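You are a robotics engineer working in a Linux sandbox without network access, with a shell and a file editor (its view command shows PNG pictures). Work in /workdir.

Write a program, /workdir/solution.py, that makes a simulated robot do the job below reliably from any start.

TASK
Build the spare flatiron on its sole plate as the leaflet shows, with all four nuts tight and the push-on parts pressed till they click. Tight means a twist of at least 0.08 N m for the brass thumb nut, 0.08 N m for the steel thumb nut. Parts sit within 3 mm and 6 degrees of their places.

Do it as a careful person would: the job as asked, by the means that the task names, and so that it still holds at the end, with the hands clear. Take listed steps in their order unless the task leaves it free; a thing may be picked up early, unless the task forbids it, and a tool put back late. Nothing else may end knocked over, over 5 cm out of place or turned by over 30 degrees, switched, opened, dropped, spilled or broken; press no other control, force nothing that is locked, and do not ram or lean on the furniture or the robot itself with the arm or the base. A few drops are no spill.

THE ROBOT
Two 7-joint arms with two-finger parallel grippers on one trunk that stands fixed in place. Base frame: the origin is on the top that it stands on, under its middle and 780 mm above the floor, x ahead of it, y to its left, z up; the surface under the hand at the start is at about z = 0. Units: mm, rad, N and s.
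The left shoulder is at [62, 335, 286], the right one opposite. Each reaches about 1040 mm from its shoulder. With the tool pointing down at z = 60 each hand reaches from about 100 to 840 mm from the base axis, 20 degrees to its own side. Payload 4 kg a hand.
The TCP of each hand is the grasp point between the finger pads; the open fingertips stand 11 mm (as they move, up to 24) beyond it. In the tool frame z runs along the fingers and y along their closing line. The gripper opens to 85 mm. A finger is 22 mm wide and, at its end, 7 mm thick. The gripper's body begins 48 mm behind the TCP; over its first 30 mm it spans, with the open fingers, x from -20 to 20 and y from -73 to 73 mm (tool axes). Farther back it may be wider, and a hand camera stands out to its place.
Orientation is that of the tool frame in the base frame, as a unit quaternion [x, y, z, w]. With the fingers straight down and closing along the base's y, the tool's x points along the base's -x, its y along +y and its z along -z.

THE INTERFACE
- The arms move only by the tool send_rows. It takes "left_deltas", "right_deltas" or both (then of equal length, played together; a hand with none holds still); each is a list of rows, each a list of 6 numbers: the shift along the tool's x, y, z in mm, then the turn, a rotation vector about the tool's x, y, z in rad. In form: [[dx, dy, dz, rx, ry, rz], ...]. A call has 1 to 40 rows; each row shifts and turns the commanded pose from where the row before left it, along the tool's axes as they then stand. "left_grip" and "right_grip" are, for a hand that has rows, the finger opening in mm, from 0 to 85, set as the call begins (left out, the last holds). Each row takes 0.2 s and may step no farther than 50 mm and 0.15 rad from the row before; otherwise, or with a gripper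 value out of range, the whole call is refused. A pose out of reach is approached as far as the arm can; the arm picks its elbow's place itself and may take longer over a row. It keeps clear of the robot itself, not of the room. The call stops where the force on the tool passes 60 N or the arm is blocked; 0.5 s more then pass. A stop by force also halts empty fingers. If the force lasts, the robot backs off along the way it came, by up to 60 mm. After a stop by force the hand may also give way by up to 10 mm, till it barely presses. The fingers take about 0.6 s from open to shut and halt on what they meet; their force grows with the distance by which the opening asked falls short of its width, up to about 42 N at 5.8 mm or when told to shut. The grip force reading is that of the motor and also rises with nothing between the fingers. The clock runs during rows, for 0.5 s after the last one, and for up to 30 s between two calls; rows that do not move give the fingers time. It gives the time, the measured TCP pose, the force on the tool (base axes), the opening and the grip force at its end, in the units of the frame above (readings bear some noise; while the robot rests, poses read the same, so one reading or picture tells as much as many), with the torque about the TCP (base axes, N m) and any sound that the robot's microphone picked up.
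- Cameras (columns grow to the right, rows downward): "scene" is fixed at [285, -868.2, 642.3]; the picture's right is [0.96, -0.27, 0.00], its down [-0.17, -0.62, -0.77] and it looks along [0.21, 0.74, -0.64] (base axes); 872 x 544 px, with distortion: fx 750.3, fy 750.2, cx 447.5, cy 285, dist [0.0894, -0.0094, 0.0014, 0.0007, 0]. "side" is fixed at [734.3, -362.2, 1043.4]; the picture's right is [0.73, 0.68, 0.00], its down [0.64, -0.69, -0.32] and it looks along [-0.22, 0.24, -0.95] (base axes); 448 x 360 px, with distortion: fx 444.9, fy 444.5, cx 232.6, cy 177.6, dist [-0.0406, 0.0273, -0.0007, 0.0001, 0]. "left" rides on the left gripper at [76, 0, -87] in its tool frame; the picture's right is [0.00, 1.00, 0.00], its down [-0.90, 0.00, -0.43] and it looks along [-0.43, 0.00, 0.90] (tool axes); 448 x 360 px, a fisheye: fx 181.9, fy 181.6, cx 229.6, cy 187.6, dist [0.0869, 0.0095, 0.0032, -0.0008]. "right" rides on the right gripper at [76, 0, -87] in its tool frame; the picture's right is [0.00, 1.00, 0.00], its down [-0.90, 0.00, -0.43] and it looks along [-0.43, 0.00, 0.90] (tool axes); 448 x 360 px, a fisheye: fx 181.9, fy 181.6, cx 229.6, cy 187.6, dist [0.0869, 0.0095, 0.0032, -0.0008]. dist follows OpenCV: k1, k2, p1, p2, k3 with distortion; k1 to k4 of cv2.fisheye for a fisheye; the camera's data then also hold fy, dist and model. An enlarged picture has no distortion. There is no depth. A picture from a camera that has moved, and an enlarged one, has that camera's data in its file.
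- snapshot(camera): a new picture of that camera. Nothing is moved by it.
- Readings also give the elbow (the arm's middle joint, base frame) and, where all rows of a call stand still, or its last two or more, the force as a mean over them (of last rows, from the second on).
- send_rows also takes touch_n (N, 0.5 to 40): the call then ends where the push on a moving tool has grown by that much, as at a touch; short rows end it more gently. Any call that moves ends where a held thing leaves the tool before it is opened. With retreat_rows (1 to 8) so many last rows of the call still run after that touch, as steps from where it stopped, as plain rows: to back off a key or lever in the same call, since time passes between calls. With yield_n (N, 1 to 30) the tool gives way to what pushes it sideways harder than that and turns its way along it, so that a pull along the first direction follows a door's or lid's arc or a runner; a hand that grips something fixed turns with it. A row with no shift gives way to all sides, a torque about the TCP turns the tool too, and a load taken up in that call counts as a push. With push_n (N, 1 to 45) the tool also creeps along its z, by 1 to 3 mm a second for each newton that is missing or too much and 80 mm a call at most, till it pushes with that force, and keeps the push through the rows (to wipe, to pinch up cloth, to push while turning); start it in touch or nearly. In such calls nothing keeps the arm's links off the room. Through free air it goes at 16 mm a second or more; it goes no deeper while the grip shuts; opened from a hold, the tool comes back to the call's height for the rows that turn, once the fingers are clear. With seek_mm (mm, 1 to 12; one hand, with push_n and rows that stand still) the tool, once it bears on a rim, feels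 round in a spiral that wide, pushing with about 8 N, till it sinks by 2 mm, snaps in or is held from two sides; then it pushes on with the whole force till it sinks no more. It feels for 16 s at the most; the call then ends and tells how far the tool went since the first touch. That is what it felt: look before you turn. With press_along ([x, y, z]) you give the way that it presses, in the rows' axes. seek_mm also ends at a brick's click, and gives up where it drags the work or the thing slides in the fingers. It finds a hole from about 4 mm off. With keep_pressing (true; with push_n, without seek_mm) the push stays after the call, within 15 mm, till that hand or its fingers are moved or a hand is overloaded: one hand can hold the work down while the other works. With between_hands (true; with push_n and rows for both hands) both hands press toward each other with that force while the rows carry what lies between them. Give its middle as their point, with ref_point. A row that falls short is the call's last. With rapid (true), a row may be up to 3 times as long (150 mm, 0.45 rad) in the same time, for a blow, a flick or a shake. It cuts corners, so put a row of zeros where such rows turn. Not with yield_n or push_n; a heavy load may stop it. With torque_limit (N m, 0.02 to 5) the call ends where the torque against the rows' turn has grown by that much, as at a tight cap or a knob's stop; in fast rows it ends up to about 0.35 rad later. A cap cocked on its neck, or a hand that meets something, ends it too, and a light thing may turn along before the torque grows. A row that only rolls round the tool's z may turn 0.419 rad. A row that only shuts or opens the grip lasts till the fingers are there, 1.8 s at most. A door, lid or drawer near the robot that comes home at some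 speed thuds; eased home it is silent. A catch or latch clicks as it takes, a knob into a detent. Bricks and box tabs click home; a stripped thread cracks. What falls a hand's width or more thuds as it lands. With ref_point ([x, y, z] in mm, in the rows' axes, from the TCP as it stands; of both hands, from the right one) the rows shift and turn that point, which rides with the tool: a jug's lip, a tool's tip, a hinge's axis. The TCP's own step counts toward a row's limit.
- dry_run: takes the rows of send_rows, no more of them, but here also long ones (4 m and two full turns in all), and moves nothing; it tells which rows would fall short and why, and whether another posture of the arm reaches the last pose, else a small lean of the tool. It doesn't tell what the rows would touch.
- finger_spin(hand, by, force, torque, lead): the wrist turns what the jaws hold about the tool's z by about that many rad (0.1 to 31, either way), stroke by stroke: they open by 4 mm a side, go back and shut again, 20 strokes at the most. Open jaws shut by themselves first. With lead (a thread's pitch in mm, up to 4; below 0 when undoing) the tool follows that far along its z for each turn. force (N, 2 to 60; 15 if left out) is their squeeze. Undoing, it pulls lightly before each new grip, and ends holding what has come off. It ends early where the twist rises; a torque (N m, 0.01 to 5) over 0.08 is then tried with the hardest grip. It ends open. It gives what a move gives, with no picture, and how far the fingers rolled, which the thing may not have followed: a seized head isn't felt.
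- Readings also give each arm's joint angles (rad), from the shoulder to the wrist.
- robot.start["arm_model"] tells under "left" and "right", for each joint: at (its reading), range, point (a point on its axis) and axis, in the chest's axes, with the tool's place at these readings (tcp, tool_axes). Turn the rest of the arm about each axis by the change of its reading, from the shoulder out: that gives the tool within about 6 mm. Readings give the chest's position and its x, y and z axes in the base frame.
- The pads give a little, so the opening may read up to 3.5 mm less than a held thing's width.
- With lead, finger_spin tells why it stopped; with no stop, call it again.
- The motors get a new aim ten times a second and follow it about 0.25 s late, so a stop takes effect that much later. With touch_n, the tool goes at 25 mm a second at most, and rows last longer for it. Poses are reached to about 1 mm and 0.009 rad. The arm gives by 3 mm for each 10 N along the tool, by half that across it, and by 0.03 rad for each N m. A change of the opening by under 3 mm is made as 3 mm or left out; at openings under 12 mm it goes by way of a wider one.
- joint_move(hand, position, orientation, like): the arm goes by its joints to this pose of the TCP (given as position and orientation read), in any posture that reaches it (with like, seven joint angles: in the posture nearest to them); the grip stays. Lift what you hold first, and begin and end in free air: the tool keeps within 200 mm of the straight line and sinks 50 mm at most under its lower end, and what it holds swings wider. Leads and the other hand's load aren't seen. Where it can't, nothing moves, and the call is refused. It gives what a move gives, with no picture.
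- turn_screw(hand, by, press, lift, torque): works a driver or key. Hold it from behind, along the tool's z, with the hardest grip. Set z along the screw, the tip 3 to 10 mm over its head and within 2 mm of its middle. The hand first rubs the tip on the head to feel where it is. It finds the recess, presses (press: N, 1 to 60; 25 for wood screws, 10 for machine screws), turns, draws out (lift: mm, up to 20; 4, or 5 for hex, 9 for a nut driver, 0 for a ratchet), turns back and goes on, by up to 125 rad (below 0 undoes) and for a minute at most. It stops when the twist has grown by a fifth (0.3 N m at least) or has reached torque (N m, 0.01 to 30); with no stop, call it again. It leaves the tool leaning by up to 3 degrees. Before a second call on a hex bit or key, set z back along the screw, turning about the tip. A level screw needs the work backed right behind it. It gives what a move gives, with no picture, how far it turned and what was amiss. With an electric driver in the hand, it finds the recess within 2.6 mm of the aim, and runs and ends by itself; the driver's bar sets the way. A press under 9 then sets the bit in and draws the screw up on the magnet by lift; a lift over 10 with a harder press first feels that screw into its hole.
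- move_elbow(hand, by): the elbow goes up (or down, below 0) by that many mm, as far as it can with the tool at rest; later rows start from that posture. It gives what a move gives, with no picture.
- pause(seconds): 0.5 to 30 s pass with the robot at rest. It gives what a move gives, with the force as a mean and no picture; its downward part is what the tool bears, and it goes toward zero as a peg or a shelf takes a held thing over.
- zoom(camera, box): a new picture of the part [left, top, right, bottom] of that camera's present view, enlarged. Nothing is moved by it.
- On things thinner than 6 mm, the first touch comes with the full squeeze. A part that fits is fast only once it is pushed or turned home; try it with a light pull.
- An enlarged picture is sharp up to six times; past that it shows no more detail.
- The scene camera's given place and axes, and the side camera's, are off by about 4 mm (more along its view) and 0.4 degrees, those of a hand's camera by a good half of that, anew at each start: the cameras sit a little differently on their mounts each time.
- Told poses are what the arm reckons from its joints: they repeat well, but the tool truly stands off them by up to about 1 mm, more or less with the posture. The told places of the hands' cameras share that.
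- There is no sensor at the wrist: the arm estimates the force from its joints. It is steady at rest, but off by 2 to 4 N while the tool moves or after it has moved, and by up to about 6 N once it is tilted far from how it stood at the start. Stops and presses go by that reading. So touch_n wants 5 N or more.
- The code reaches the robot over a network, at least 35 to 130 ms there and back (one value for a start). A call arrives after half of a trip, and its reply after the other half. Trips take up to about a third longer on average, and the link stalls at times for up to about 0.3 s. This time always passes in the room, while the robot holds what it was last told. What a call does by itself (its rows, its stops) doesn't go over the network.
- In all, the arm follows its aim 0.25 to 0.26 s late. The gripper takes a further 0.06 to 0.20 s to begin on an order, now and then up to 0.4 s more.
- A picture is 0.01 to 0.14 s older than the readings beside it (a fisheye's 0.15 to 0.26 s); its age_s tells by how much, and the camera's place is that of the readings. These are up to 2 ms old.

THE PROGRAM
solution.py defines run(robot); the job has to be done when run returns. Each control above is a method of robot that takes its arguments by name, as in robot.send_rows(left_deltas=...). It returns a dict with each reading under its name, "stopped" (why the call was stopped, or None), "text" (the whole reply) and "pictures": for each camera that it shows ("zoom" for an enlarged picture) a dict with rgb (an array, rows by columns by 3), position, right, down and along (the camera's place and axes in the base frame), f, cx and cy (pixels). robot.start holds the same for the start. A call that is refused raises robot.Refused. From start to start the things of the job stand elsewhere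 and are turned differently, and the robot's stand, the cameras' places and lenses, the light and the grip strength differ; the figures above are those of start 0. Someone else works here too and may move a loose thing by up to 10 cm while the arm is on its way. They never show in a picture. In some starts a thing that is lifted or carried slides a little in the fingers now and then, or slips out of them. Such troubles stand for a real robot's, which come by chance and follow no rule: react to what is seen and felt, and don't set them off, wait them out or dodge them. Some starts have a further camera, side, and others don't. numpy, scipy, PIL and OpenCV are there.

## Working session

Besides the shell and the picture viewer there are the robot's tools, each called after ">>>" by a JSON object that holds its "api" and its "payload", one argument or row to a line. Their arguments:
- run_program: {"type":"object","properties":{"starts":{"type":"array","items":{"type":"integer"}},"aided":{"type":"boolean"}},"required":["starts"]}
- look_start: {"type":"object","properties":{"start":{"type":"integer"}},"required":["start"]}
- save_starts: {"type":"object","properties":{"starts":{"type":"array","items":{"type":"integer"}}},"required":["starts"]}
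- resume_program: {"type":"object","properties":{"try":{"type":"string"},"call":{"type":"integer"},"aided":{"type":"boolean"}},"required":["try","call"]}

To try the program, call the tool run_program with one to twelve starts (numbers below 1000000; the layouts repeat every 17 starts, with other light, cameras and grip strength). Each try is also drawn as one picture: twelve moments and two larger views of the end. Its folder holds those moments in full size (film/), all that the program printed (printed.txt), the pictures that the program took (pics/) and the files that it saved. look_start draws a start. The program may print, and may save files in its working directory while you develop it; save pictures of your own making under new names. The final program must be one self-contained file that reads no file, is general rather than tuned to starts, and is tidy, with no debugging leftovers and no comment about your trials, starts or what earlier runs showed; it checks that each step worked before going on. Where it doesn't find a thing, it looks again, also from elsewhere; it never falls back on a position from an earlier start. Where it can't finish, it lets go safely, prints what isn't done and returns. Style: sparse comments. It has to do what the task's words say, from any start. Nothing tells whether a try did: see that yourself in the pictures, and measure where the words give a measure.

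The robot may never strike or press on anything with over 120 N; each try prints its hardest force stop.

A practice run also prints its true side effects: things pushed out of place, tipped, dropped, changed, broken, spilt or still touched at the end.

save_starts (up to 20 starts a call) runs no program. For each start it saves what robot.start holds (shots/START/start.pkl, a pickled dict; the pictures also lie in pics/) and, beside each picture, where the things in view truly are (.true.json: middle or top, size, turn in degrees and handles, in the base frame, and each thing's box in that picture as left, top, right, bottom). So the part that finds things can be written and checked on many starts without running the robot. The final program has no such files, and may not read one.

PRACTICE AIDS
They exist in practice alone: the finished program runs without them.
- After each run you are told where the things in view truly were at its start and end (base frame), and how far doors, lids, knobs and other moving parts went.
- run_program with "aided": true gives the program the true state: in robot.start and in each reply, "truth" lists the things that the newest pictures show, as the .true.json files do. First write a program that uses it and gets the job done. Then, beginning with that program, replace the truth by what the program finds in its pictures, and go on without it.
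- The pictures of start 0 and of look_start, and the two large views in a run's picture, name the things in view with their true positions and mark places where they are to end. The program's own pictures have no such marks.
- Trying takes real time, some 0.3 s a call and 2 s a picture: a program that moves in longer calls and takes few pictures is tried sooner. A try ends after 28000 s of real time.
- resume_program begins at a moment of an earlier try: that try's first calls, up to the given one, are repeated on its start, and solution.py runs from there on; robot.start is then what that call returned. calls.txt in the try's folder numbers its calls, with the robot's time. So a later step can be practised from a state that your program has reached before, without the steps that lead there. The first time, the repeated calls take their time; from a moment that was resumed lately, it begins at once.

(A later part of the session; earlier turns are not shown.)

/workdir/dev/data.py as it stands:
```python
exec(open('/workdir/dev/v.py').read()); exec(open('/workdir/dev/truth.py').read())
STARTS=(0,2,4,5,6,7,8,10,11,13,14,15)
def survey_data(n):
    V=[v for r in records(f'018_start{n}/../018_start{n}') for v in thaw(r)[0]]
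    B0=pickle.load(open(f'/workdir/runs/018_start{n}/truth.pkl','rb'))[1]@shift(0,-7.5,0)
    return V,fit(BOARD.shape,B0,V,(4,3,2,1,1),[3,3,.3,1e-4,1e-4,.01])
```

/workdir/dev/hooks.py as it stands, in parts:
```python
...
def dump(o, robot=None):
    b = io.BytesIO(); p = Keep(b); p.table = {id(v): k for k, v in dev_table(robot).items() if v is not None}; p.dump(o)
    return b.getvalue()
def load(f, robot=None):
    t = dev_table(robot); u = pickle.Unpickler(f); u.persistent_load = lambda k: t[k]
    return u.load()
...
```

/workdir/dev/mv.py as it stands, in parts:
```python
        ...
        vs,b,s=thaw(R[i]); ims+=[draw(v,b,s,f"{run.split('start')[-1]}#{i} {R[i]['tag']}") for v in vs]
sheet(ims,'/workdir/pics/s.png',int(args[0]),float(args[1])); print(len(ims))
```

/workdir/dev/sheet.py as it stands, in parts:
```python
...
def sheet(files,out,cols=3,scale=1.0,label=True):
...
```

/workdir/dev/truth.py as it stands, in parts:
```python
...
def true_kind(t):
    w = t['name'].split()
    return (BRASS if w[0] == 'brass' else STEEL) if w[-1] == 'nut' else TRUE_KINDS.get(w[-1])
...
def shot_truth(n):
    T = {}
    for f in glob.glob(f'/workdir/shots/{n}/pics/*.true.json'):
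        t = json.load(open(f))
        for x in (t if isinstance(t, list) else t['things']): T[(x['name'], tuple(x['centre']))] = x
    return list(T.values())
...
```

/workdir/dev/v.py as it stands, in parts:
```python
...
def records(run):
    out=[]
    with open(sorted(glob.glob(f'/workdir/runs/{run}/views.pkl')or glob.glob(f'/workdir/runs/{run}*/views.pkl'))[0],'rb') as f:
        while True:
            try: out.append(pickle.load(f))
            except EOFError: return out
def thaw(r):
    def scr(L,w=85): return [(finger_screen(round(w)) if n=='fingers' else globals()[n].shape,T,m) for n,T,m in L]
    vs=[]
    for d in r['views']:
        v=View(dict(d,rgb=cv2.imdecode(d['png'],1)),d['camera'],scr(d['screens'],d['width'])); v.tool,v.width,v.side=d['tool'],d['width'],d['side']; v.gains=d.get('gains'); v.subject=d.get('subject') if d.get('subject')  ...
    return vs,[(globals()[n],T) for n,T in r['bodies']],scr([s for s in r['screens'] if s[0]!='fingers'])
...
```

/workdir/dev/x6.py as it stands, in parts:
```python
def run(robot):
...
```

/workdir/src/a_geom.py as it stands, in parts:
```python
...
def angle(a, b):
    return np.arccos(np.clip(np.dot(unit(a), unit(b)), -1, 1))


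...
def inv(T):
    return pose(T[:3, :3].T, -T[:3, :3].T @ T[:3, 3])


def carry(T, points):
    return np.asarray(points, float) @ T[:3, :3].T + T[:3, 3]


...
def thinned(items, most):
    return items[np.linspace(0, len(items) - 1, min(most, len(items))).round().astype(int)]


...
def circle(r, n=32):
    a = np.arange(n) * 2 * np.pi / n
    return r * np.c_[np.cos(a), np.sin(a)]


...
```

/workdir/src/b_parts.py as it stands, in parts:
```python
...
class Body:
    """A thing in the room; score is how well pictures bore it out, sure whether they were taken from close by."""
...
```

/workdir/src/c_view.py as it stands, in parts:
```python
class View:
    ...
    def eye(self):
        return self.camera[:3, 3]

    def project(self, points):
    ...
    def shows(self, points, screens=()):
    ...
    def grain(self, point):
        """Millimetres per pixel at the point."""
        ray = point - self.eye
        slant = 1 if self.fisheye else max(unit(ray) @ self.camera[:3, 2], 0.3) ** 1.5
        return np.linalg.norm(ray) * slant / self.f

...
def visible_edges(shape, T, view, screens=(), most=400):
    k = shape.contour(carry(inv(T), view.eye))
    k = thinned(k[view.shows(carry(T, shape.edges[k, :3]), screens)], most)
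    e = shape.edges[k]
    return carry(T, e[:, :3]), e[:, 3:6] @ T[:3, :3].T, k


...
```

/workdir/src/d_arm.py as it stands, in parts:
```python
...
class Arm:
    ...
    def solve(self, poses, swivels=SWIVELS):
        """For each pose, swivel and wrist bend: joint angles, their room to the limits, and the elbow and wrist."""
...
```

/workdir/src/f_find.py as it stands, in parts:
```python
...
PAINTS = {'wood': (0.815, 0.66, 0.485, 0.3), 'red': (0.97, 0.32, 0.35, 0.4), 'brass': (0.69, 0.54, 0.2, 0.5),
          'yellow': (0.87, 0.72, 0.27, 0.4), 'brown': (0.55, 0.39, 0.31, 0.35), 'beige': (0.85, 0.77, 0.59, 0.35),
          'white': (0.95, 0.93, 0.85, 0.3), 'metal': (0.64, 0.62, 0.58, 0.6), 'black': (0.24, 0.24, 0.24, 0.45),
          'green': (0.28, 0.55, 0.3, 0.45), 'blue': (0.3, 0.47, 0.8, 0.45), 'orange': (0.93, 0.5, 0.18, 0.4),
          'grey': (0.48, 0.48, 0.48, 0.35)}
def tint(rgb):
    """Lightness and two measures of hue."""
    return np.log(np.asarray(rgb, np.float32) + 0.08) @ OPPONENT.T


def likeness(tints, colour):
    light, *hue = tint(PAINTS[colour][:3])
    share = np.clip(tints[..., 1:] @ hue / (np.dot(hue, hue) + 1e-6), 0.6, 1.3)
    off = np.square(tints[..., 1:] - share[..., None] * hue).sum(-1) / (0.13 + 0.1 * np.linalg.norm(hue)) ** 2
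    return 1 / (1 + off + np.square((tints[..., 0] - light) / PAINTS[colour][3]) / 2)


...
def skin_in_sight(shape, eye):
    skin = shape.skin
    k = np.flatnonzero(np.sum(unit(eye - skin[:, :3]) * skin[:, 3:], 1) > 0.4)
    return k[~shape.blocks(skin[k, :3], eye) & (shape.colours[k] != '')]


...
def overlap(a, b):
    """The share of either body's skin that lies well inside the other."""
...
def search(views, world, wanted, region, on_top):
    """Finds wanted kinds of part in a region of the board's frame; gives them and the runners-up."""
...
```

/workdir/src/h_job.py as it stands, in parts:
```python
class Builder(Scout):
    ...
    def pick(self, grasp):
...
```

```bash
cd /workdir; export OMP_NUM_THREADS=1 OPENBLAS_NUM_THREADS=1; (python3 dev/feat.py 020_start5 > /tmp/f2.txt 2>&1 &); cat > dev/lab.py <<'EOF'
exec(open('/workdir/dev/data.py').read())
import re,os
def labelled(run):
    n=int(run.split('start')[1]); R=records(run); E=pickle.load(open(f'/workdir/data/{run}.feat.pkl','rb'))
    log=open(f'/workdir/runs/{run}/log.txt').read().split('\n'); picks=[]
    for j,l in enumerate(log):
        m=re.search(r'views #(\d+) pick',l)
        if m:
            nxt=[x for x in log[j+1:j+9] if ' grip ' in x or 'TROUBLE' in x]
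            i=int(m.group(1)); k,T=R[i]['bodies'][0]; kind=globals()[k]
            if nxt and ' grip ' in nxt[0] and not(len(nxt)>1 and 'did not close' in nxt[1]): picks.append((i,kind,carry(T,kind.middle),np.degrees(angle(T[:3,2],Z))))
    truth=[(true_kind(t),np.array(t['centre']),t['tilt'],'init') for t in shot_truth(n)]+[(k,p,t,i) for i,k,p,t in picks]
    out=[]
    for e in E:
        kind=globals()[e['kind']]; ok=[i for i,f in enumerate(e['f']) if f]
        if not ok: continue
        i=max(ok,key=lambda i:e['f'][i]['ev']+ (e['f'][i]['col']-.6)*.15*e['f'][i]['Q']); e['best']=e['poses'][i]; e['F']=e['f'][i]; p=carry(e['best'],kind.middle)
        same=[(np.linalg.norm(c-p),t,src) for k,c,t,src in truth if k is kind]
        d,t,src=min(same,key=lambda s:s[0]) if same else (999,0,0)
        gone=any(k is kind and np.linalg.norm(c-p)<8 and j<e['rec'] for j,k,c,_ in picks) and not any(k is kind and np.linalg.norm(c-p)<4 and j>e['rec'] for j,k,c,_ in picks)
        e['true']=d<4.5 and not gone; e['d']=d; e['ttilt']=t
        e['on']=[k.name for k,c,t,src in truth if k is not kind and np.linalg.norm(c-p)<k.radius+2 and not k.large]
        out.append(e)
    return out
if __name__=='__main__' and sys.argv[0].endswith('lab.py'):
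    E=[e for run in sorted(glob.glob('/workdir/data/020*.feat.pkl')) for e in labelled(os.path.basename(run).split('.')[0])]
    pickle.dump(E,open('/workdir/data/all.pkl','wb'))
    keys='sup min dir col colmin con par clut lift lean'.split()
    for mode in ('close','wide','survey'):
      for name,sel in (('true',lambda e:e['true']),('other part',lambda e:not e['true'] and e['on']),('nothing',lambda e:not e['true'] and not e['on'])):
        S=[e for e in E if e['mode']==mode and sel(e)]; print(mode,name,len(S))
        for q in ((0,5,50) if name=='true' else (50,95,99,100)): print('   ',q,' '.join(f"{k} {np.nanpercentile([e['F'][k] for e in S],q):.2f}" for k in keys))
EOF
python3 dev/lab.py
```

```text
close true 125
    0 sup 0.34 min 0.31 dir 0.27 col 0.26 colmin 0.18 con 0.59 par 0.58 clut 0.01 lift -1.84 lean 0.00
    5 sup 0.56 min 0.53 dir 0.49 col 0.46 colmin 0.21 con 0.72 par 0.71 clut 0.09 lift -1.42 lean 0.00
    50 sup 0.77 min 0.74 dir 0.71 col 0.65 colmin 0.53 con 0.89 par 0.84 clut 0.45 lift -0.48 lean 0.02
close other part 331
    50 sup 0.43 min 0.37 dir 0.33 col 0.44 colmin 0.30 con 0.66 par 0.77 clut 0.45 lift -1.01 lean 0.10
    95 sup 0.63 min 0.58 dir 0.55 col 0.74 colmin 0.64 con 0.87 par 0.92 clut 0.75 lift 2.07 lean 0.43
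    99 sup 0.70 min 0.62 dir 0.61 col 0.84 colmin 0.75 con 0.90 par 0.94 clut 0.83 lift 4.29 lean 0.60
    100 sup 0.80 min 0.79 dir 0.69 col 0.87 colmin 0.77 con 0.92 par 0.95 clut 0.85 lift 5.58 lean 0.66
close nothing 185
    50 sup 0.44 min 0.30 dir 0.22 col 0.54 colmin 0.44 con 0.52 par 0.55 clut 0.29 lift -0.72 lean 0.16
    95 sup 0.70 min 0.65 dir 0.63 col 0.79 colmin 0.70 con 0.90 par 0.88 clut 0.77 lift 8.50 lean 0.43
    99 sup 0.75 min 0.70 dir 0.69 col 0.91 colmin 0.78 con 0.90 par 0.93 clut 0.81 lift 10.58 lean 0.53
    100 sup 0.78 min 0.74 dir 0.70 col 0.97 colmin 0.95 con 0.91 par 0.96 clut 0.84 lift 11.88 lean 0.61
wide true 53
    0 sup 0.46 min 0.36 dir 0.31 col 0.36 colmin 0.21 con 0.59 par 0.40 clut 0.50 lift -2.38 lean 0.00
    5 sup 0.51 min 0.38 dir 0.38 col 0.48 colmin 0.34 con 0.68 par 0.55 clut 0.53 lift -2.14 lean 0.01
    50 sup 0.65 min 0.57 dir 0.56 col 0.74 colmin 0.60 con 0.82 par 0.74 clut 0.68 lift -0.58 lean 0.05
wide other part 113
    50 sup 0.45 min 0.39 dir 0.34 col 0.56 colmin 0.47 con 0.63 par 0.72 clut 0.72 lift -0.66 lean 0.09
    95 sup 0.69 min 0.53 dir 0.55 col 0.86 colmin 0.77 con 0.84 par 0.84 clut 0.93 lift 4.66 lean 0.37
    99 sup 0.75 min 0.66 dir 0.64 col 0.88 colmin 0.82 con 0.88 par 0.88 clut 0.96 lift 8.62 lean 0.46
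    100 sup 0.78 min 0.71 dir 0.72 col 0.92 colmin 0.86 con 0.90 par 0.88 clut 0.97 lift 8.78 lean 0.48
wide nothing 346
    50 sup 0.48 min 0.37 dir 0.27 col 0.56 colmin 0.47 con 0.54 par 0.52 clut 0.54 lift -0.39 lean 0.12
    95 sup 0.65 min 0.58 dir 0.54 col 0.87 colmin 0.84 con 0.81 par 0.85 clut 0.87 lift 5.44 lean 0.44
    99 sup 0.72 min 0.68 dir 0.67 col 0.90 colmin 0.87 con 0.88 par 0.92 clut 0.93 lift 8.91 lean 0.52
    100 sup 0.83 min 0.80 dir 0.75 col 0.95 colmin 0.95 con 0.90 par 0.97 clut 0.95 lift 11.13 lean 0.55
survey true 81
    0 sup 0.45 min 0.22 dir 0.31 col 0.35 colmin 0.00 con 0.60 par 0.57 clut 0.39 lift -3.76 lean 0.00
    5 sup 0.51 min 0.31 dir 0.39 col 0.40 colmin 0.11 con 0.70 par 0.63 clut 0.48 lift -1.50 lean 0.01
    50 sup 0.68 min 0.59 dir 0.61 col 0.66 colmin 0.46 con 0.83 par 0.77 clut 0.67 lift -0.34 lean 0.04
survey other part 72
    50 sup 0.42 min 0.33 dir 0.34 col 0.56 colmin 0.36 con 0.66 par 0.69 clut 0.69 lift -0.59 lean 0.07
    95 sup 0.61 min 0.54 dir 0.56 col 0.84 colmin 0.72 con 0.80 par 0.89 clut 0.90 lift 3.70 lean 0.30
    99 sup 0.71 min 0.62 dir 0.65 col 0.86 colmin 0.76 con 0.81 par 0.90 clut 0.93 lift 5.30 lean 0.44
    100 sup 0.72 min 0.68 dir 0.68 col 0.87 colmin 0.77 con 0.82 par 0.91 clut 0.95 lift 5.36 lean 0.53
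survey nothing 120
    50 sup 0.40 min 0.27 dir 0.22 col 0.69 colmin 0.54 con 0.51 par 0.49 clut 0.46 lift -0.23 lean 0.08
    95 sup 0.71 min 0.65 dir 0.67 col 0.87 colmin 0.73 con 0.87 par 0.81 clut 0.84 lift 6.94 lean 0.38
    99 sup 0.75 min 0.73 dir 0.72 col 0.89 colmin 0.79 con 0.92 par 0.88 clut 0.91 lift 9.21 lean 0.55
    100 sup 0.77 min 0.74 dir 0.74 col 0.90 colmin 0.81 con 0.93 par 0.88 clut 0.94 lift 9.50 lean 0.68
```

```bash
cd /workdir; export OMP_NUM_THREADS=1 OPENBLAS_NUM_THREADS=1; cat > dev/crops.py <<'EOF'
exec(open('/workdir/dev/lab.py').read())
import functools
recs=functools.lru_cache(2)(records)
def crop(e,label,size=150,T=None,nv=2):
    V=thaw(recs(e['run'])[e['rec']])[0]; kind=globals()[e['kind']]; T=e['best'] if T is None else T; out=[]
    for i in (e['views']*2)[:nv]:
        v=V[i]; p=carry(T,kind.middle); u=v.project(p); r=(kind.radius+7)/v.grain(p); s=size/(2*r)
        M=np.array([[s,0,size/2-s*u[0]],[0,s,size/2-s*u[1]]]); im=cv2.warpAffine(v.rgb[...,::-1].copy(),M,(size,size),flags=cv2.INTER_CUBIC if s>1 else cv2.INTER_AREA)
        for q in v.project(visible_edges(kind.shape,T,v,(),60)[0])*s+M[:,2]: cv2.circle(im,tuple(np.round(q*16).astype(int)),10,(0,255,0),-1,cv2.LINE_AA,4)
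        out.append(im)
    im=np.hstack(out); cv2.putText(im,label,(2,12),0,.42,(255,255,0),1); return im
def grid(items,cols=5):
    ims=[crop(e,l) for _,e,l in sorted(((i,e,l) for i,(e,l) in enumerate(items)),key=lambda t:(t[1]['run'],t[0]))]
    sheet(ims,'/workdir/pics/s.png',cols,1.0)
def tag(e): return f"{e['run'].split('start')[1]}#{e['rec']} {e['kind'][:6]} {e['mode'][0]}"
def logistic(Xm,y,l2=1e-2):
    Xm=np.c_[Xm,np.ones(len(Xm))]; w=np.zeros(Xm.shape[1])
    for _ in range(30):
        p=1/(1+np.exp(-Xm@w)); w+=np.linalg.solve(Xm.T@(Xm*(p*(1-p))[:,None])+l2*np.eye(len(w)),Xm.T@(y-p)-l2*w)
    return w,Xm@w
EOF
cat > /tmp/a.py <<'EOF'
exec(open('/workdir/dev/crops.py').read())
E=pickle.load(open('/workdir/data/all.pkl','rb'))
keys='sup min dir col colmin con par clut'.split()
Xm=np.nan_to_num(np.array([[e['F'][k] for k in keys] for e in E]),nan=.6); y=np.array([e['true'] for e in E])*1.
w,z=logistic(Xm,y); print(dict(zip(keys,w.round(1))),w[-1])
F=[i for i in np.argsort(-z) if not y[i]][:45]
grid([(E[i],f"{tag(E[i])} {z[i]:.1f} d{min(E[i]['d'],99):.0f}") for i in F])
EOF
rm -f pics/s.png; python3 /tmp/a.py
```

```text
{'sup': np.float64(7.0), 'min': np.float64(-5.6), 'dir': np.float64(12.0), 'col': np.float64(5.5), 'colmin': np.float64(0.3), 'con': np.float64(3.7), 'par': np.float64(1.2), 'clut': np.float64(-1.1)} -14.758191519795627
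```

View /workdir/pics/s.png

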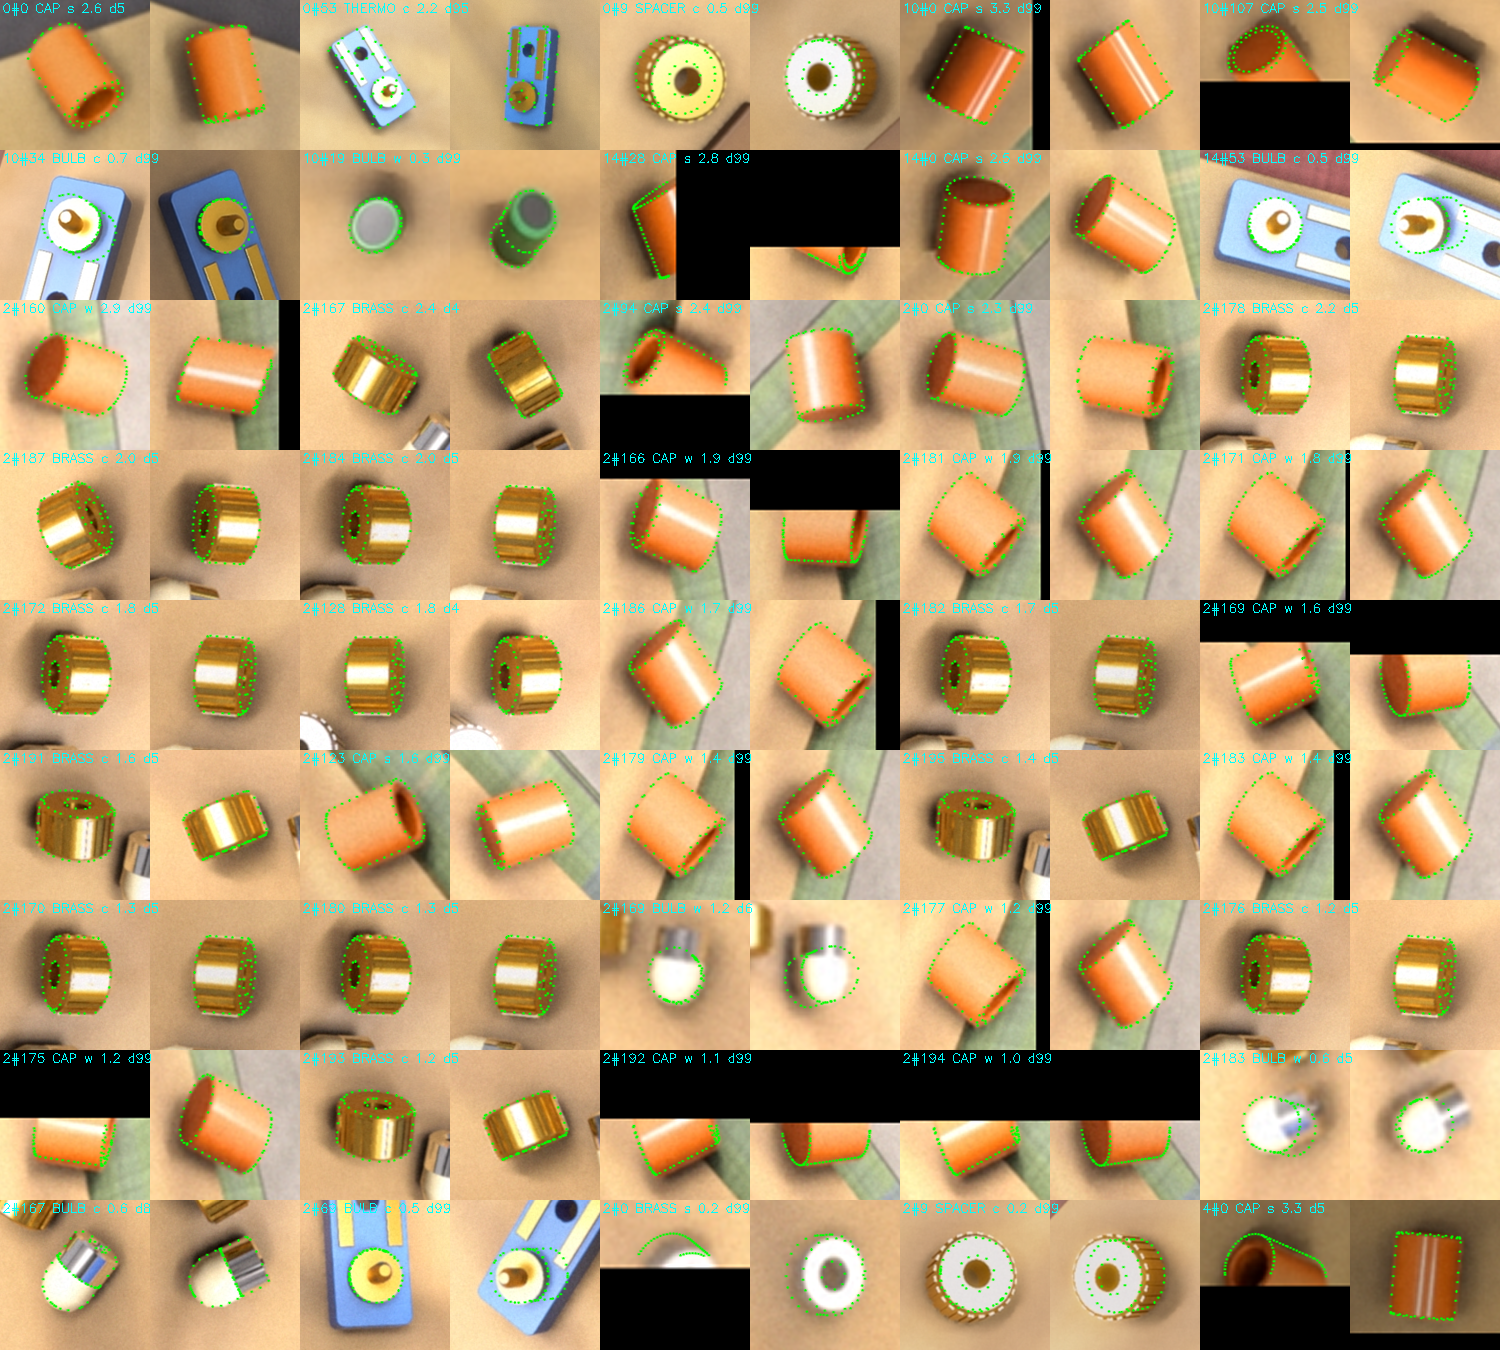

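```bash
cd /workdir; export OMP_NUM_THREADS=1 OPENBLAS_NUM_THREADS=1; cat /tmp/f2.txt; sleep 200; cat /tmp/f2.txt; python3 dev/lab.py >/dev/null; cat > /tmp/a.py <<'EOF'
exec(open('/workdir/dev/crops.py').read())
E=pickle.load(open('/workdir/data/all.pkl','rb'))
keys='sup dir col con par'.split()
Xm=np.nan_to_num(np.array([[e['F'][k] for k in keys] for e in E]),nan=.6); y=np.array([e['true'] for e in E])*1.
w,z=logistic(Xm,y)
mid=lambda e:carry(e['best'],globals()[e['kind']].middle)
seeds=[e for e,s in zip(E,z) if s>1 and e['kind'] in('CAP','BRASS','SLEEVE','THERMOSTAT','BLOCK','KNOB','STEEL','FUSE','SPINDLE') and not e['true']]
for e in E:
    if any(s['run']==e['run'] and s['kind']==e['kind'] and np.linalg.norm(mid(s)-mid(e))<4 for s in seeds): e['true']=True
pickle.dump(E,open('/workdir/data/all2.pkl','wb'))
y=np.array([e['true'] for e in E])*1.; w,z=logistic(Xm,y); print(dict(zip(keys,w.round(1))),w[-1],len(E),y.sum())
F=[i for i in np.argsort(-z) if not y[i]][:45]
grid([(E[i],f"{tag(E[i])} {z[i]:.1f} d{min(E[i]['d'],99):.0f}") for i in F])
EOF
rm -f pics/s.png; python3 /tmp/a.py
```

```text
{'sup': np.float64(1.8), 'dir': np.float64(16.6), 'col': np.float64(10.8), 'con': np.float64(10.1), 'par': np.float64(-0.8)} -23.354663512993245 1426 306.0
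```

View /workdir/pics/s.png

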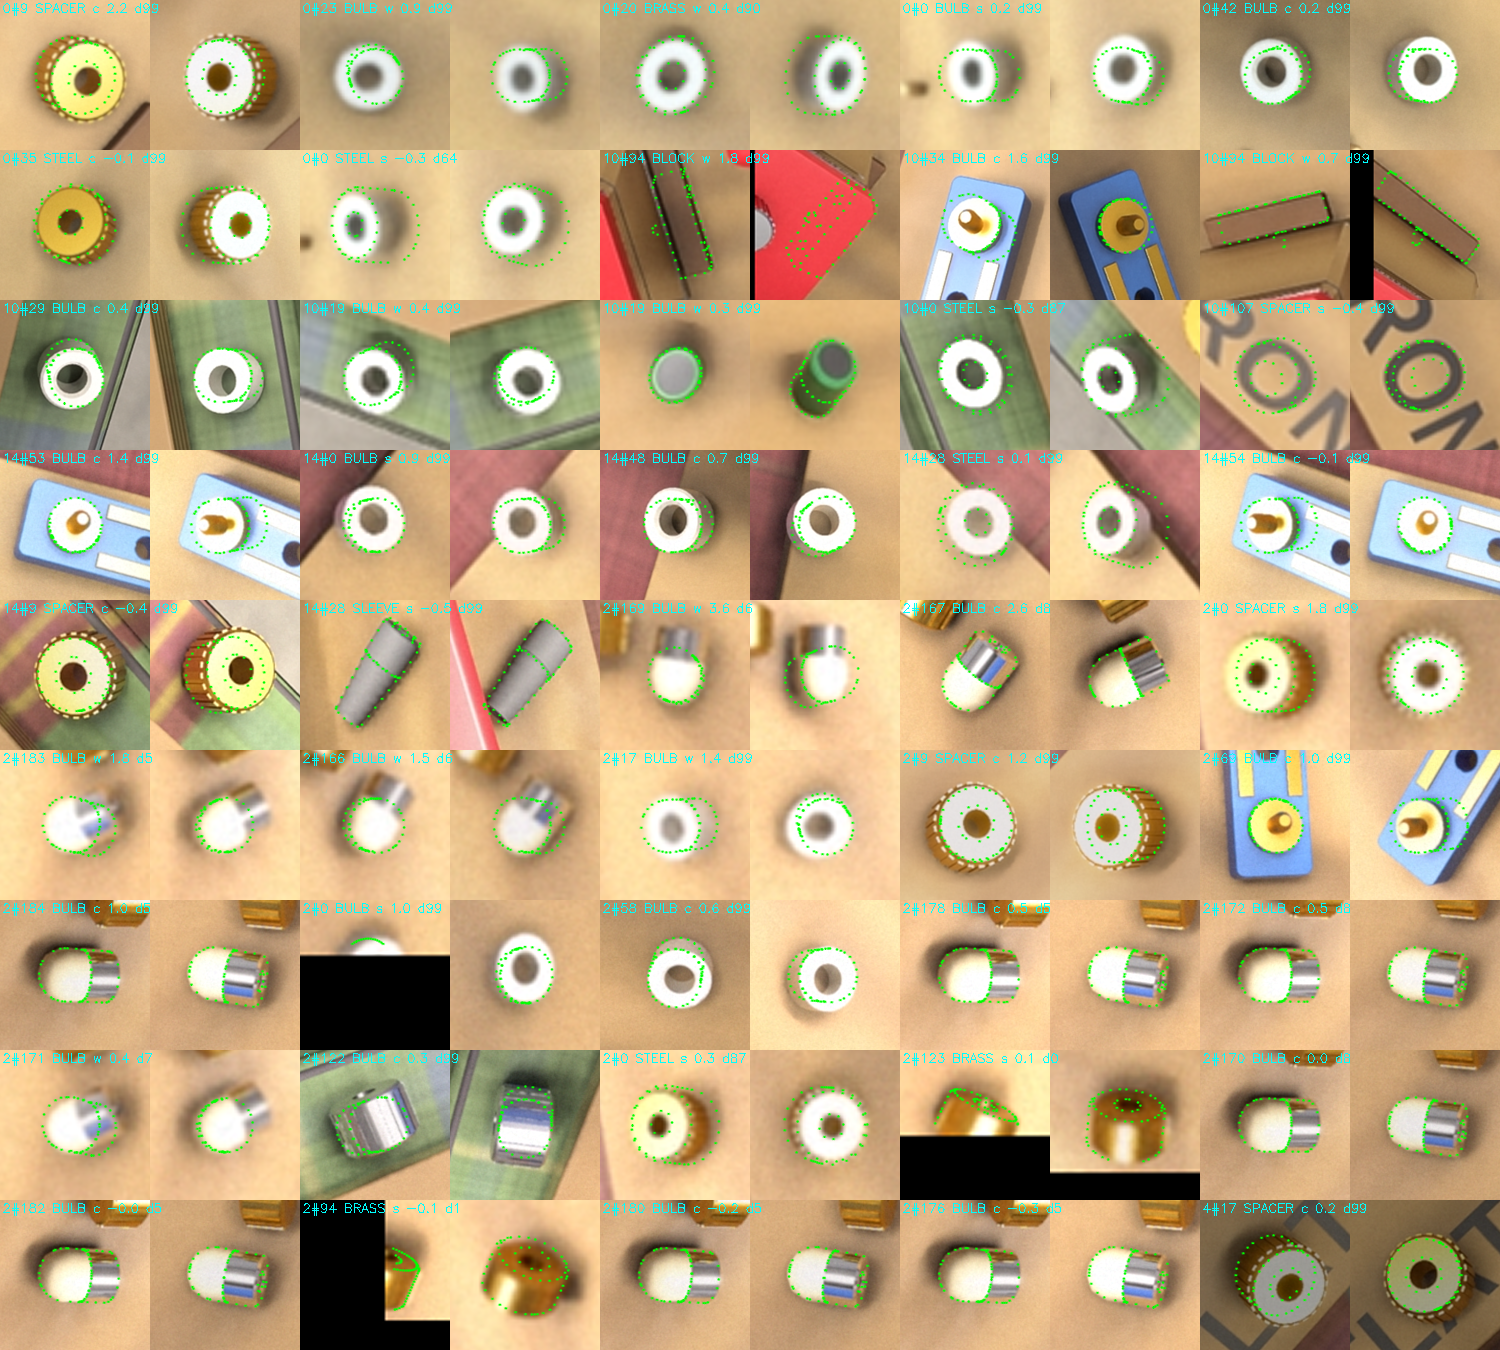

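```bash
cd /workdir; export OMP_NUM_THREADS=1 OPENBLAS_NUM_THREADS=1; cat /tmp/f2.txt; python3 dev/lab.py >/dev/null; cat > dev/lab2.py <<'EOF'
exec(open('/workdir/dev/crops.py').read())
E=pickle.load(open('/workdir/data/all.pkl','rb'))
keys='sup dir col con par'.split()
Xm=np.nan_to_num(np.array([[e['F'][k] for k in keys] for e in E]),nan=.6); y=np.array([e['true'] for e in E])*1.
w,z=logistic(Xm,y)
mid=lambda e:carry(e['best'],globals()[e['kind']].middle)
seeds=[e for e,s in zip(E,z) if (s>1 and e['kind'] in('CAP','BRASS','SLEEVE','THERMOSTAT','BLOCK','KNOB','STEEL','FUSE','SPINDLE') or e['kind']=='BULB' and e['d']<9 and e['mode']=='close' and s>-1 or e['kind']=='SLEEVE' and s>-1.5) and not e['true'] and not(e['kind']=='BLOCK' and e['run']=='020_start10')]
for e in E:
    if any(s['run']==e['run'] and s['kind']==e['kind'] and np.linalg.norm(mid(s)-mid(e))<4 for s in seeds) or e['d']<2: e['true']=True
pickle.dump(E,open('/workdir/data/all2.pkl','wb'))
y=np.array([e['true'] for e in E])*1.; w,z=logistic(Xm,y); print(dict(zip(keys,w.round(1))),w[-1],len(E),y.sum())
for k in dict.fromkeys(e['kind'] for e in E):
    for mode in('close','wide','survey'):
        S=[e for e in E if e['true'] and e['kind']==k and e['mode']==mode]
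        if S: print(f'{k:10s} {mode:6s} {len(S):3d}',' '.join(f"{q} {np.min([e['F'][q] for e in S]):.2f}/{np.median([e['F'][q] for e in S]):.2f}" for q in('sup','dir','col','con','clut','first') if q in S[0]['F']),'first %.2f/%.2f'%(np.min([e['first'] for e in S]),np.median([e['first'] for e in S])))
lost=0
for e,s in zip(E,z):
    if e['true']:
        for o,t in zip(E,z):
            if o['run']==e['run'] and o['rec']==e['rec'] and not o['true'] and overlap(Body(globals()[e['kind']],e['best']),Body(globals()[o['kind']],o['best']))>=.1:
                if t>s-1 or o['F']['ev']>e['F']['ev']*.9 and t>-3: print(tag(e),f"z {s:.1f} ev {e['F']['ev']:.0f} nv {e['F']['nv']} vs",o['kind'],f"z {t:.1f} ev {o['F']['ev']:.0f} nv {o['F']['nv']}")
F=[i for i in np.argsort(z) if y[i]][:45]
grid([(E[i],f"{tag(E[i])} {z[i]:.1f} d{min(E[i]['d'],99):.0f}") for i in F])
EOF
rm -f pics/s.png; python3 dev/lab2.py
```

```text
{'sup': np.float64(2.1), 'dir': np.float64(19.3), 'col': np.float64(12.2), 'con': np.float64(9.4), 'par': np.float64(-0.0)} -25.377191381116386 1426 321.0
BRASS      close   53 sup 0.55/0.76 dir 0.41/0.70 col 0.37/0.61 con 0.73/0.91 clut 0.15/0.74 first 0.25/0.51
BRASS      wide    17 sup 0.47/0.53 dir 0.41/0.44 col 0.56/0.72 con 0.78/0.82 clut 0.80/0.93 first 0.30/0.42
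BRASS      survey  13 sup 0.48/0.71 dir 0.45/0.68 col 0.38/0.70 con 0.82/0.89 clut 0.65/0.85 first 0.26/0.45
SPACER     close    6 sup 0.79/0.83 dir 0.75/0.80 col 0.68/0.83 con 0.85/0.90 clut 0.01/0.02 first 0.68/0.76
SPACER     wide     4 sup 0.76/0.77 dir 0.71/0.72 col 0.71/0.77 con 0.79/0.86 clut 0.67/0.74 first 0.64/0.67
SPACER     survey   6 sup 0.64/0.73 dir 0.60/0.68 col 0.59/0.70 con 0.81/0.86 clut 0.39/0.54 first 0.54/0.61
THERMOSTAT close   12 sup 0.77/0.83 dir 0.69/0.74 col 0.26/0.62 con 0.81/0.90 clut nan/nan first 0.23/0.63
THERMOSTAT wide     4 sup 0.71/0.74 dir 0.61/0.64 col 0.50/0.52 con 0.86/0.89 clut 0.85/0.86 first 0.52/0.54
THERMOSTAT survey   6 sup 0.64/0.66 dir 0.57/0.60 col 0.46/0.54 con 0.81/0.87 clut 0.65/0.79 first 0.44/0.49
SPINDLE    close    7 sup 0.66/0.73 dir 0.60/0.67 col 0.53/0.69 con 0.88/0.91 clut 0.62/0.75 first 0.56/0.59
SPINDLE    wide     4 sup 0.59/0.62 dir 0.46/0.48 col 0.78/0.80 con 0.80/0.87 clut 0.87/0.89 first 0.53/0.56
SPINDLE    survey   6 sup 0.56/0.61 dir 0.43/0.52 col 0.67/0.73 con 0.83/0.86 clut 0.85/0.86 first 0.31/0.53
BLOCK      close    9 sup 0.66/0.81 dir 0.65/0.75 col 0.54/0.71 con 0.78/0.82 clut 0.10/0.14 first 0.37/0.69
BLOCK      wide     3 sup 0.70/0.78 dir 0.65/0.71 col 0.47/0.72 con 0.70/0.80 clut 0.50/0.56 first 0.44/0.62
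BLOCK      survey   6 sup 0.68/0.77 dir 0.59/0.72 col 0.54/0.59 con 0.78/0.83 clut 0.42/0.49 first 0.55/0.60
FUSE       close    7 sup 0.61/0.83 dir 0.47/0.76 col 0.47/0.55 con 0.82/0.90 clut 0.09/0.16 first 0.42/0.61
FUSE       wide     2 sup 0.56/0.62 dir 0.45/0.50 col 0.36/0.42 con 0.83/0.86 clut 0.52/0.56 first 0.34/0.41
FUSE       survey   7 sup 0.60/0.66 dir 0.55/0.57 col 0.35/0.40 con 0.78/0.82 clut 0.59/0.73 first 0.38/0.44
STEEL      close   18 sup 0.55/0.72 dir 0.51/0.67 col 0.39/0.72 con 0.65/0.82 clut 0.10/0.19 first 0.31/0.59
STEEL      wide     9 sup 0.47/0.65 dir 0.42/0.56 col 0.58/0.68 con 0.59/0.79 clut 0.59/0.68 first 0.32/0.54
STEEL      survey  14 sup 0.53/0.66 dir 0.44/0.61 col 0.53/0.63 con 0.68/0.81 clut 0.43/0.66 first 0.32/0.51
KNOB       close    4 sup 0.79/0.80 dir 0.75/0.77 col 0.56/0.68 con 0.87/0.89 clut 0.38/0.41 first 0.59/0.66
KNOB       wide     6 sup 0.77/0.85 dir 0.70/0.81 col 0.48/0.49 con 0.84/0.87 clut 0.62/0.66 first 0.55/0.60
KNOB       survey   8 sup 0.75/0.82 dir 0.70/0.77 col 0.41/0.46 con 0.87/0.88 clut 0.53/0.58 first 0.51/0.55
BULB       close   21 sup 0.34/0.64 dir 0.27/0.57 col 0.45/0.59 con 0.59/0.79 clut 0.50/0.65 first 0.32/0.49
BULB       wide    18 sup 0.46/0.61 dir 0.31/0.41 col 0.82/0.86 con 0.69/0.74 clut 0.52/0.59 first 0.43/0.57
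BULB       survey  10 sup 0.48/0.53 dir 0.34/0.42 col 0.70/0.83 con 0.60/0.73 clut 0.56/0.74 first 0.36/0.45
SLEEVE     close    6 sup 0.49/0.55 dir 0.44/0.49 col 0.73/0.76 con 0.68/0.72 clut 0.32/0.37 first 0.42/0.48
SLEEVE     wide     1 sup 0.52/0.52 dir 0.37/0.37 col 0.67/0.67 con 0.62/0.62 clut 0.66/0.66 first 0.43/0.43
SLEEVE     survey   6 sup 0.45/0.52 dir 0.31/0.43 col 0.69/0.70 con 0.65/0.70 clut 0.55/0.59 first 0.29/0.42
CAP        close    4 sup 0.79/0.80 dir 0.72/0.73 col 0.54/0.70 con 0.93/0.94 clut 0.37/0.50 first 0.60/0.67
CAP        wide    13 sup 0.63/0.70 dir 0.56/0.66 col 0.64/0.70 con 0.84/0.87 clut 0.71/0.75 first 0.21/0.58
CAP        survey  11 sup 0.67/0.73 dir 0.59/0.68 col 0.70/0.75 con 0.87/0.90 clut 0.70/0.79 first 0.55/0.63
0#0 SPACER s z 4.1 ev 45 nv 3 vs STEEL z 0.0 ev 49 nv 3
0#20 SPACER w z 7.7 ev 45 nv 2 vs BRASS z 0.8 ev 57 nv 2
0#138 SLEEVE w z -3.0 ev 26 nv 2 vs STEEL z -3.1 ev 4 nv 2
10#19 FUSE w z 0.9 ev 38 nv 2 vs BULB z 0.7 ev 45 nv 2
14#28 SPACER s z 7.1 ev 98 nv 4 vs BRASS z -0.3 ev 108 nv 4
14#53 THERMO c z 1.6 ev 702 nv 2 vs BULB z 2.1 ev 184 nv 2
14#54 THERMO c z 1.0 ev 664 nv 2 vs BULB z 0.4 ev 156 nv 2
2#0 BRASS s z 1.7 ev 55 nv 2 vs SPACER z 2.5 ev 22 nv 2
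2#0 SPACER s z 4.2 ev 57 nv 4 vs BRASS z -0.7 ev 76 nv 4
2#17 SPACER w z 7.9 ev 32 nv 2 vs BRASS z -1.7 ev 35 nv 2
2#68 FUSE w z -3.3 ev 18 nv 2 vs BULB z -1.1 ev 4 nv 2
2#92 FUSE c z -1.5 ev 158 nv 2 vs BULB z -0.4 ev 65 nv 2
2#93 FUSE c z -1.4 ev 155 nv 2 vs BULB z -2.2 ev 45 nv 2
2#94 FUSE s z -1.8 ev 66 nv 4 vs BULB z -1.9 ev 21 nv 4
2#128 BULB c z -3.6 ev -37 nv 2 vs SPACER z -3.5 ev -31 nv 2
```

View /workdir/pics/s.png

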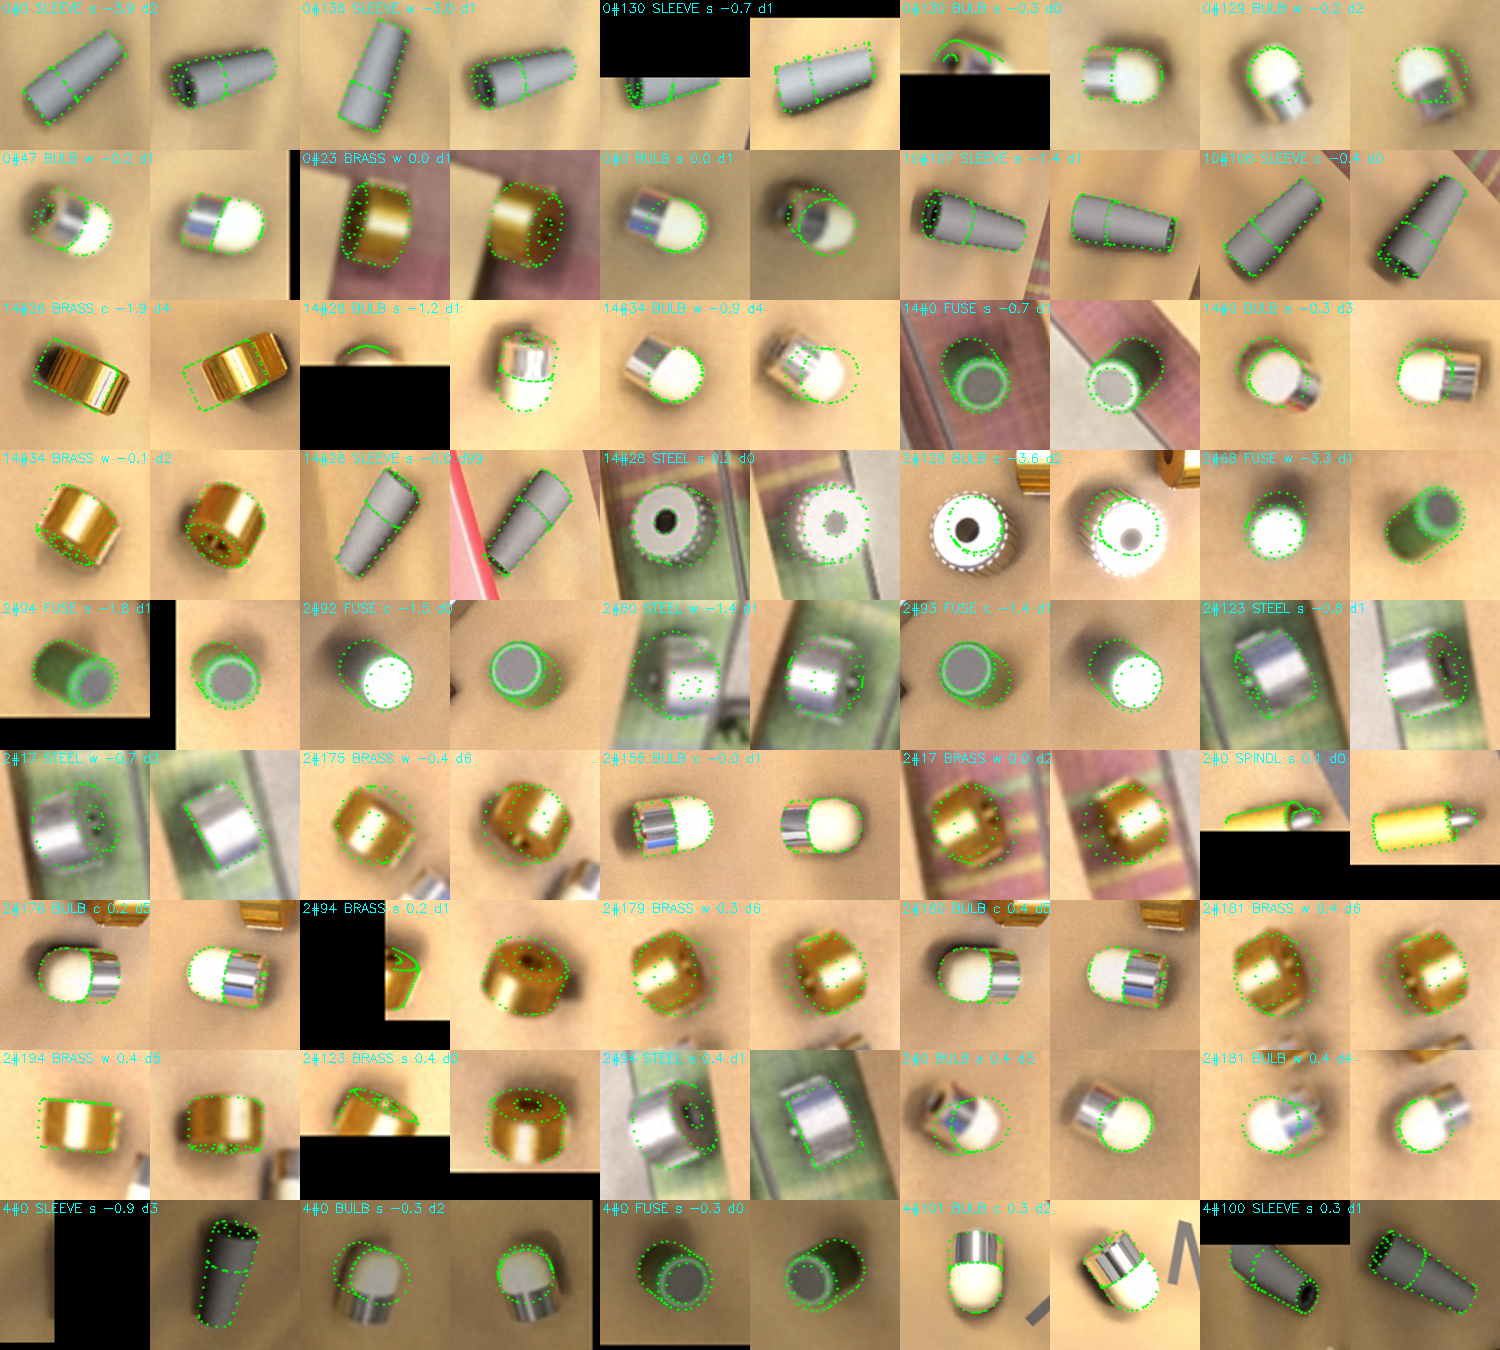

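```bash
cd /workdir; export OMP_NUM_THREADS=1 OPENBLAS_NUM_THREADS=1; cat /tmp/f2.txt; cat > /tmp/a.py <<'EOF'
exec(open('/workdir/dev/crops.py').read())
E=pickle.load(open('/workdir/data/all2.pkl','rb'))
ims=[]
for k in('SLEEVE','BULB','FUSE'):
    S=[e for e in E if e['true'] and e['kind']==k and e['mode']=='close' and e['F']['sup']>.48]; seen=set()
    for e in S:
        if e['run'] not in seen and len(seen)<4: seen.add(e['run']); ims.append(crop(e,tag(e),380))
sheet(ims[:8],'/workdir/pics/s.png',2,1.0)
D={}
for e in E:
    if not e['true'] or e['d']>3 and e['d']<20: continue
    V=thaw(recs(e['run'])[e['rec']])[0] if (e['run'],e['rec'])!=D.get('last') else V; D['last']=(e['run'],e['rec'])
    shape=globals()[e['kind']].shape; T=e['best']
    for i in e['views']:
        v=V[i]; k=skin_in_sight(shape,carry(inv(T),v.eye)); k=k[v.shows(carry(T,shape.skin[k,:3]))]
        for c in set(shape.colours[k]):
            s=k[shape.colours[k]==c]; D.setdefault((c,e['kind']),[]).append(tint(v.pick(v.rgb,v.project(carry(T,shape.skin[thinned(s,30),:3])))*v.gains))
del D['last']; pickle.dump(D,open('/tmp/paints.pkl','wb'))
for (c,k),L in sorted(D.items()):
    t=np.vstack(L); print(f'{c:7s}{k:11s}',len(t),'model',tint(PAINTS[c][:3]),'q20',np.percentile(t,20,0),'q50',np.median(t,0),'q80',np.percentile(t,80,0),'like %.2f'%likeness(t,c).mean())
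print('wood',tint(PAINTS['wood'][:3]))
EOF
rm -f pics/s.png; python3 /tmp/a.py
```

```text
black  KNOB        1470 model [-1.14  0.   -0.  ] q20 [-1.32  0.02 -0.  ] q50 [-1.01  0.05  0.02] q80 [-0.41  0.14  0.2 ] like 0.48
blue   THERMOSTAT  1650 model [-0.56 -0.37 -0.59] q20 [-0.67 -0.18 -0.33] q50 [-0.24 -0.01 -0.05] q80 [-0.06  0.06  0.21] like 0.34
brass  BLOCK       1141 model [-0.67  0.22  0.81] q20 [-1.04  0.1   0.18] q50 [-0.57  0.23  0.53] q80 [-0.2   0.37  0.78] like 0.50
brass  BRASS       3876 model [-0.67  0.22  0.81] q20 [-1.15  0.1   0.33] q50 [-0.88  0.29  0.83] q80 [-0.19  0.43  1.03] like 0.55
brass  THERMOSTAT  1650 model [-0.67  0.22  0.81] q20 [-0.51  0.   -0.  ] q50 [-0.19  0.05  0.24] q80 [-0.02  0.2   0.65] like 0.43
brown  BLOCK       1380 model [-0.72  0.29  0.3 ] q20 [-1.1   0.13  0.1 ] q50 [-0.55  0.23  0.19] q80 [-0.23  0.3   0.34] like 0.58
green  FUSE        1252 model [-0.81 -0.56  0.2 ] q20 [-1.02 -0.26  0.07] q50 [-0.58 -0.13  0.17] q80 [-0.31 -0.01  0.29] like 0.40
grey   SLEEVE      1080 model [-0.58  0.   -0.  ] q20 [-0.75  0.02 -0.03] q50 [-0.45  0.03 -0.01] q80 [-0.32  0.06  0.03] like 0.70
metal  SPINDLE     763 model [-0.37  0.03  0.07] q20 [-0.74  0.04  0.01] q50 [-0.52  0.11  0.1 ] q80 [-0.33  0.17  0.25] like 0.54
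metal  STEEL       3034 model [-0.37  0.03  0.07] q20 [-0.61  0.   -0.03] q50 [-0.19  0.03  0.01] q80 [0.03 0.08 0.11] like 0.67
orange CAP         1980 model [-0.63  0.55  0.97] q20 [-0.96  0.28  0.44] q50 [-0.54  0.49  0.73] q80 [-0.34  0.67  1.05] like 0.68
white  BULB        2047 model [-0.01  0.02  0.08] q20 [-0.24  0.01  0.  ] q50 [-0.05  0.04  0.07] q80 [0.04 0.09 0.19] like 0.72
white  SPACER      1155 model [-0.01  0.02  0.08] q20 [-0.23 -0.   -0.02] q50 [-0.03  0.02  0.01] q80 [0.1  0.06 0.07] like 0.73
yellow SPINDLE     1260 model [-0.44  0.17  0.82] q20 [-0.73  0.07  0.52] q50 [-0.41  0.19  0.82] q80 [-0.19  0.25  1.12] like 0.72
wood [-0.33  0.19  0.33]
```

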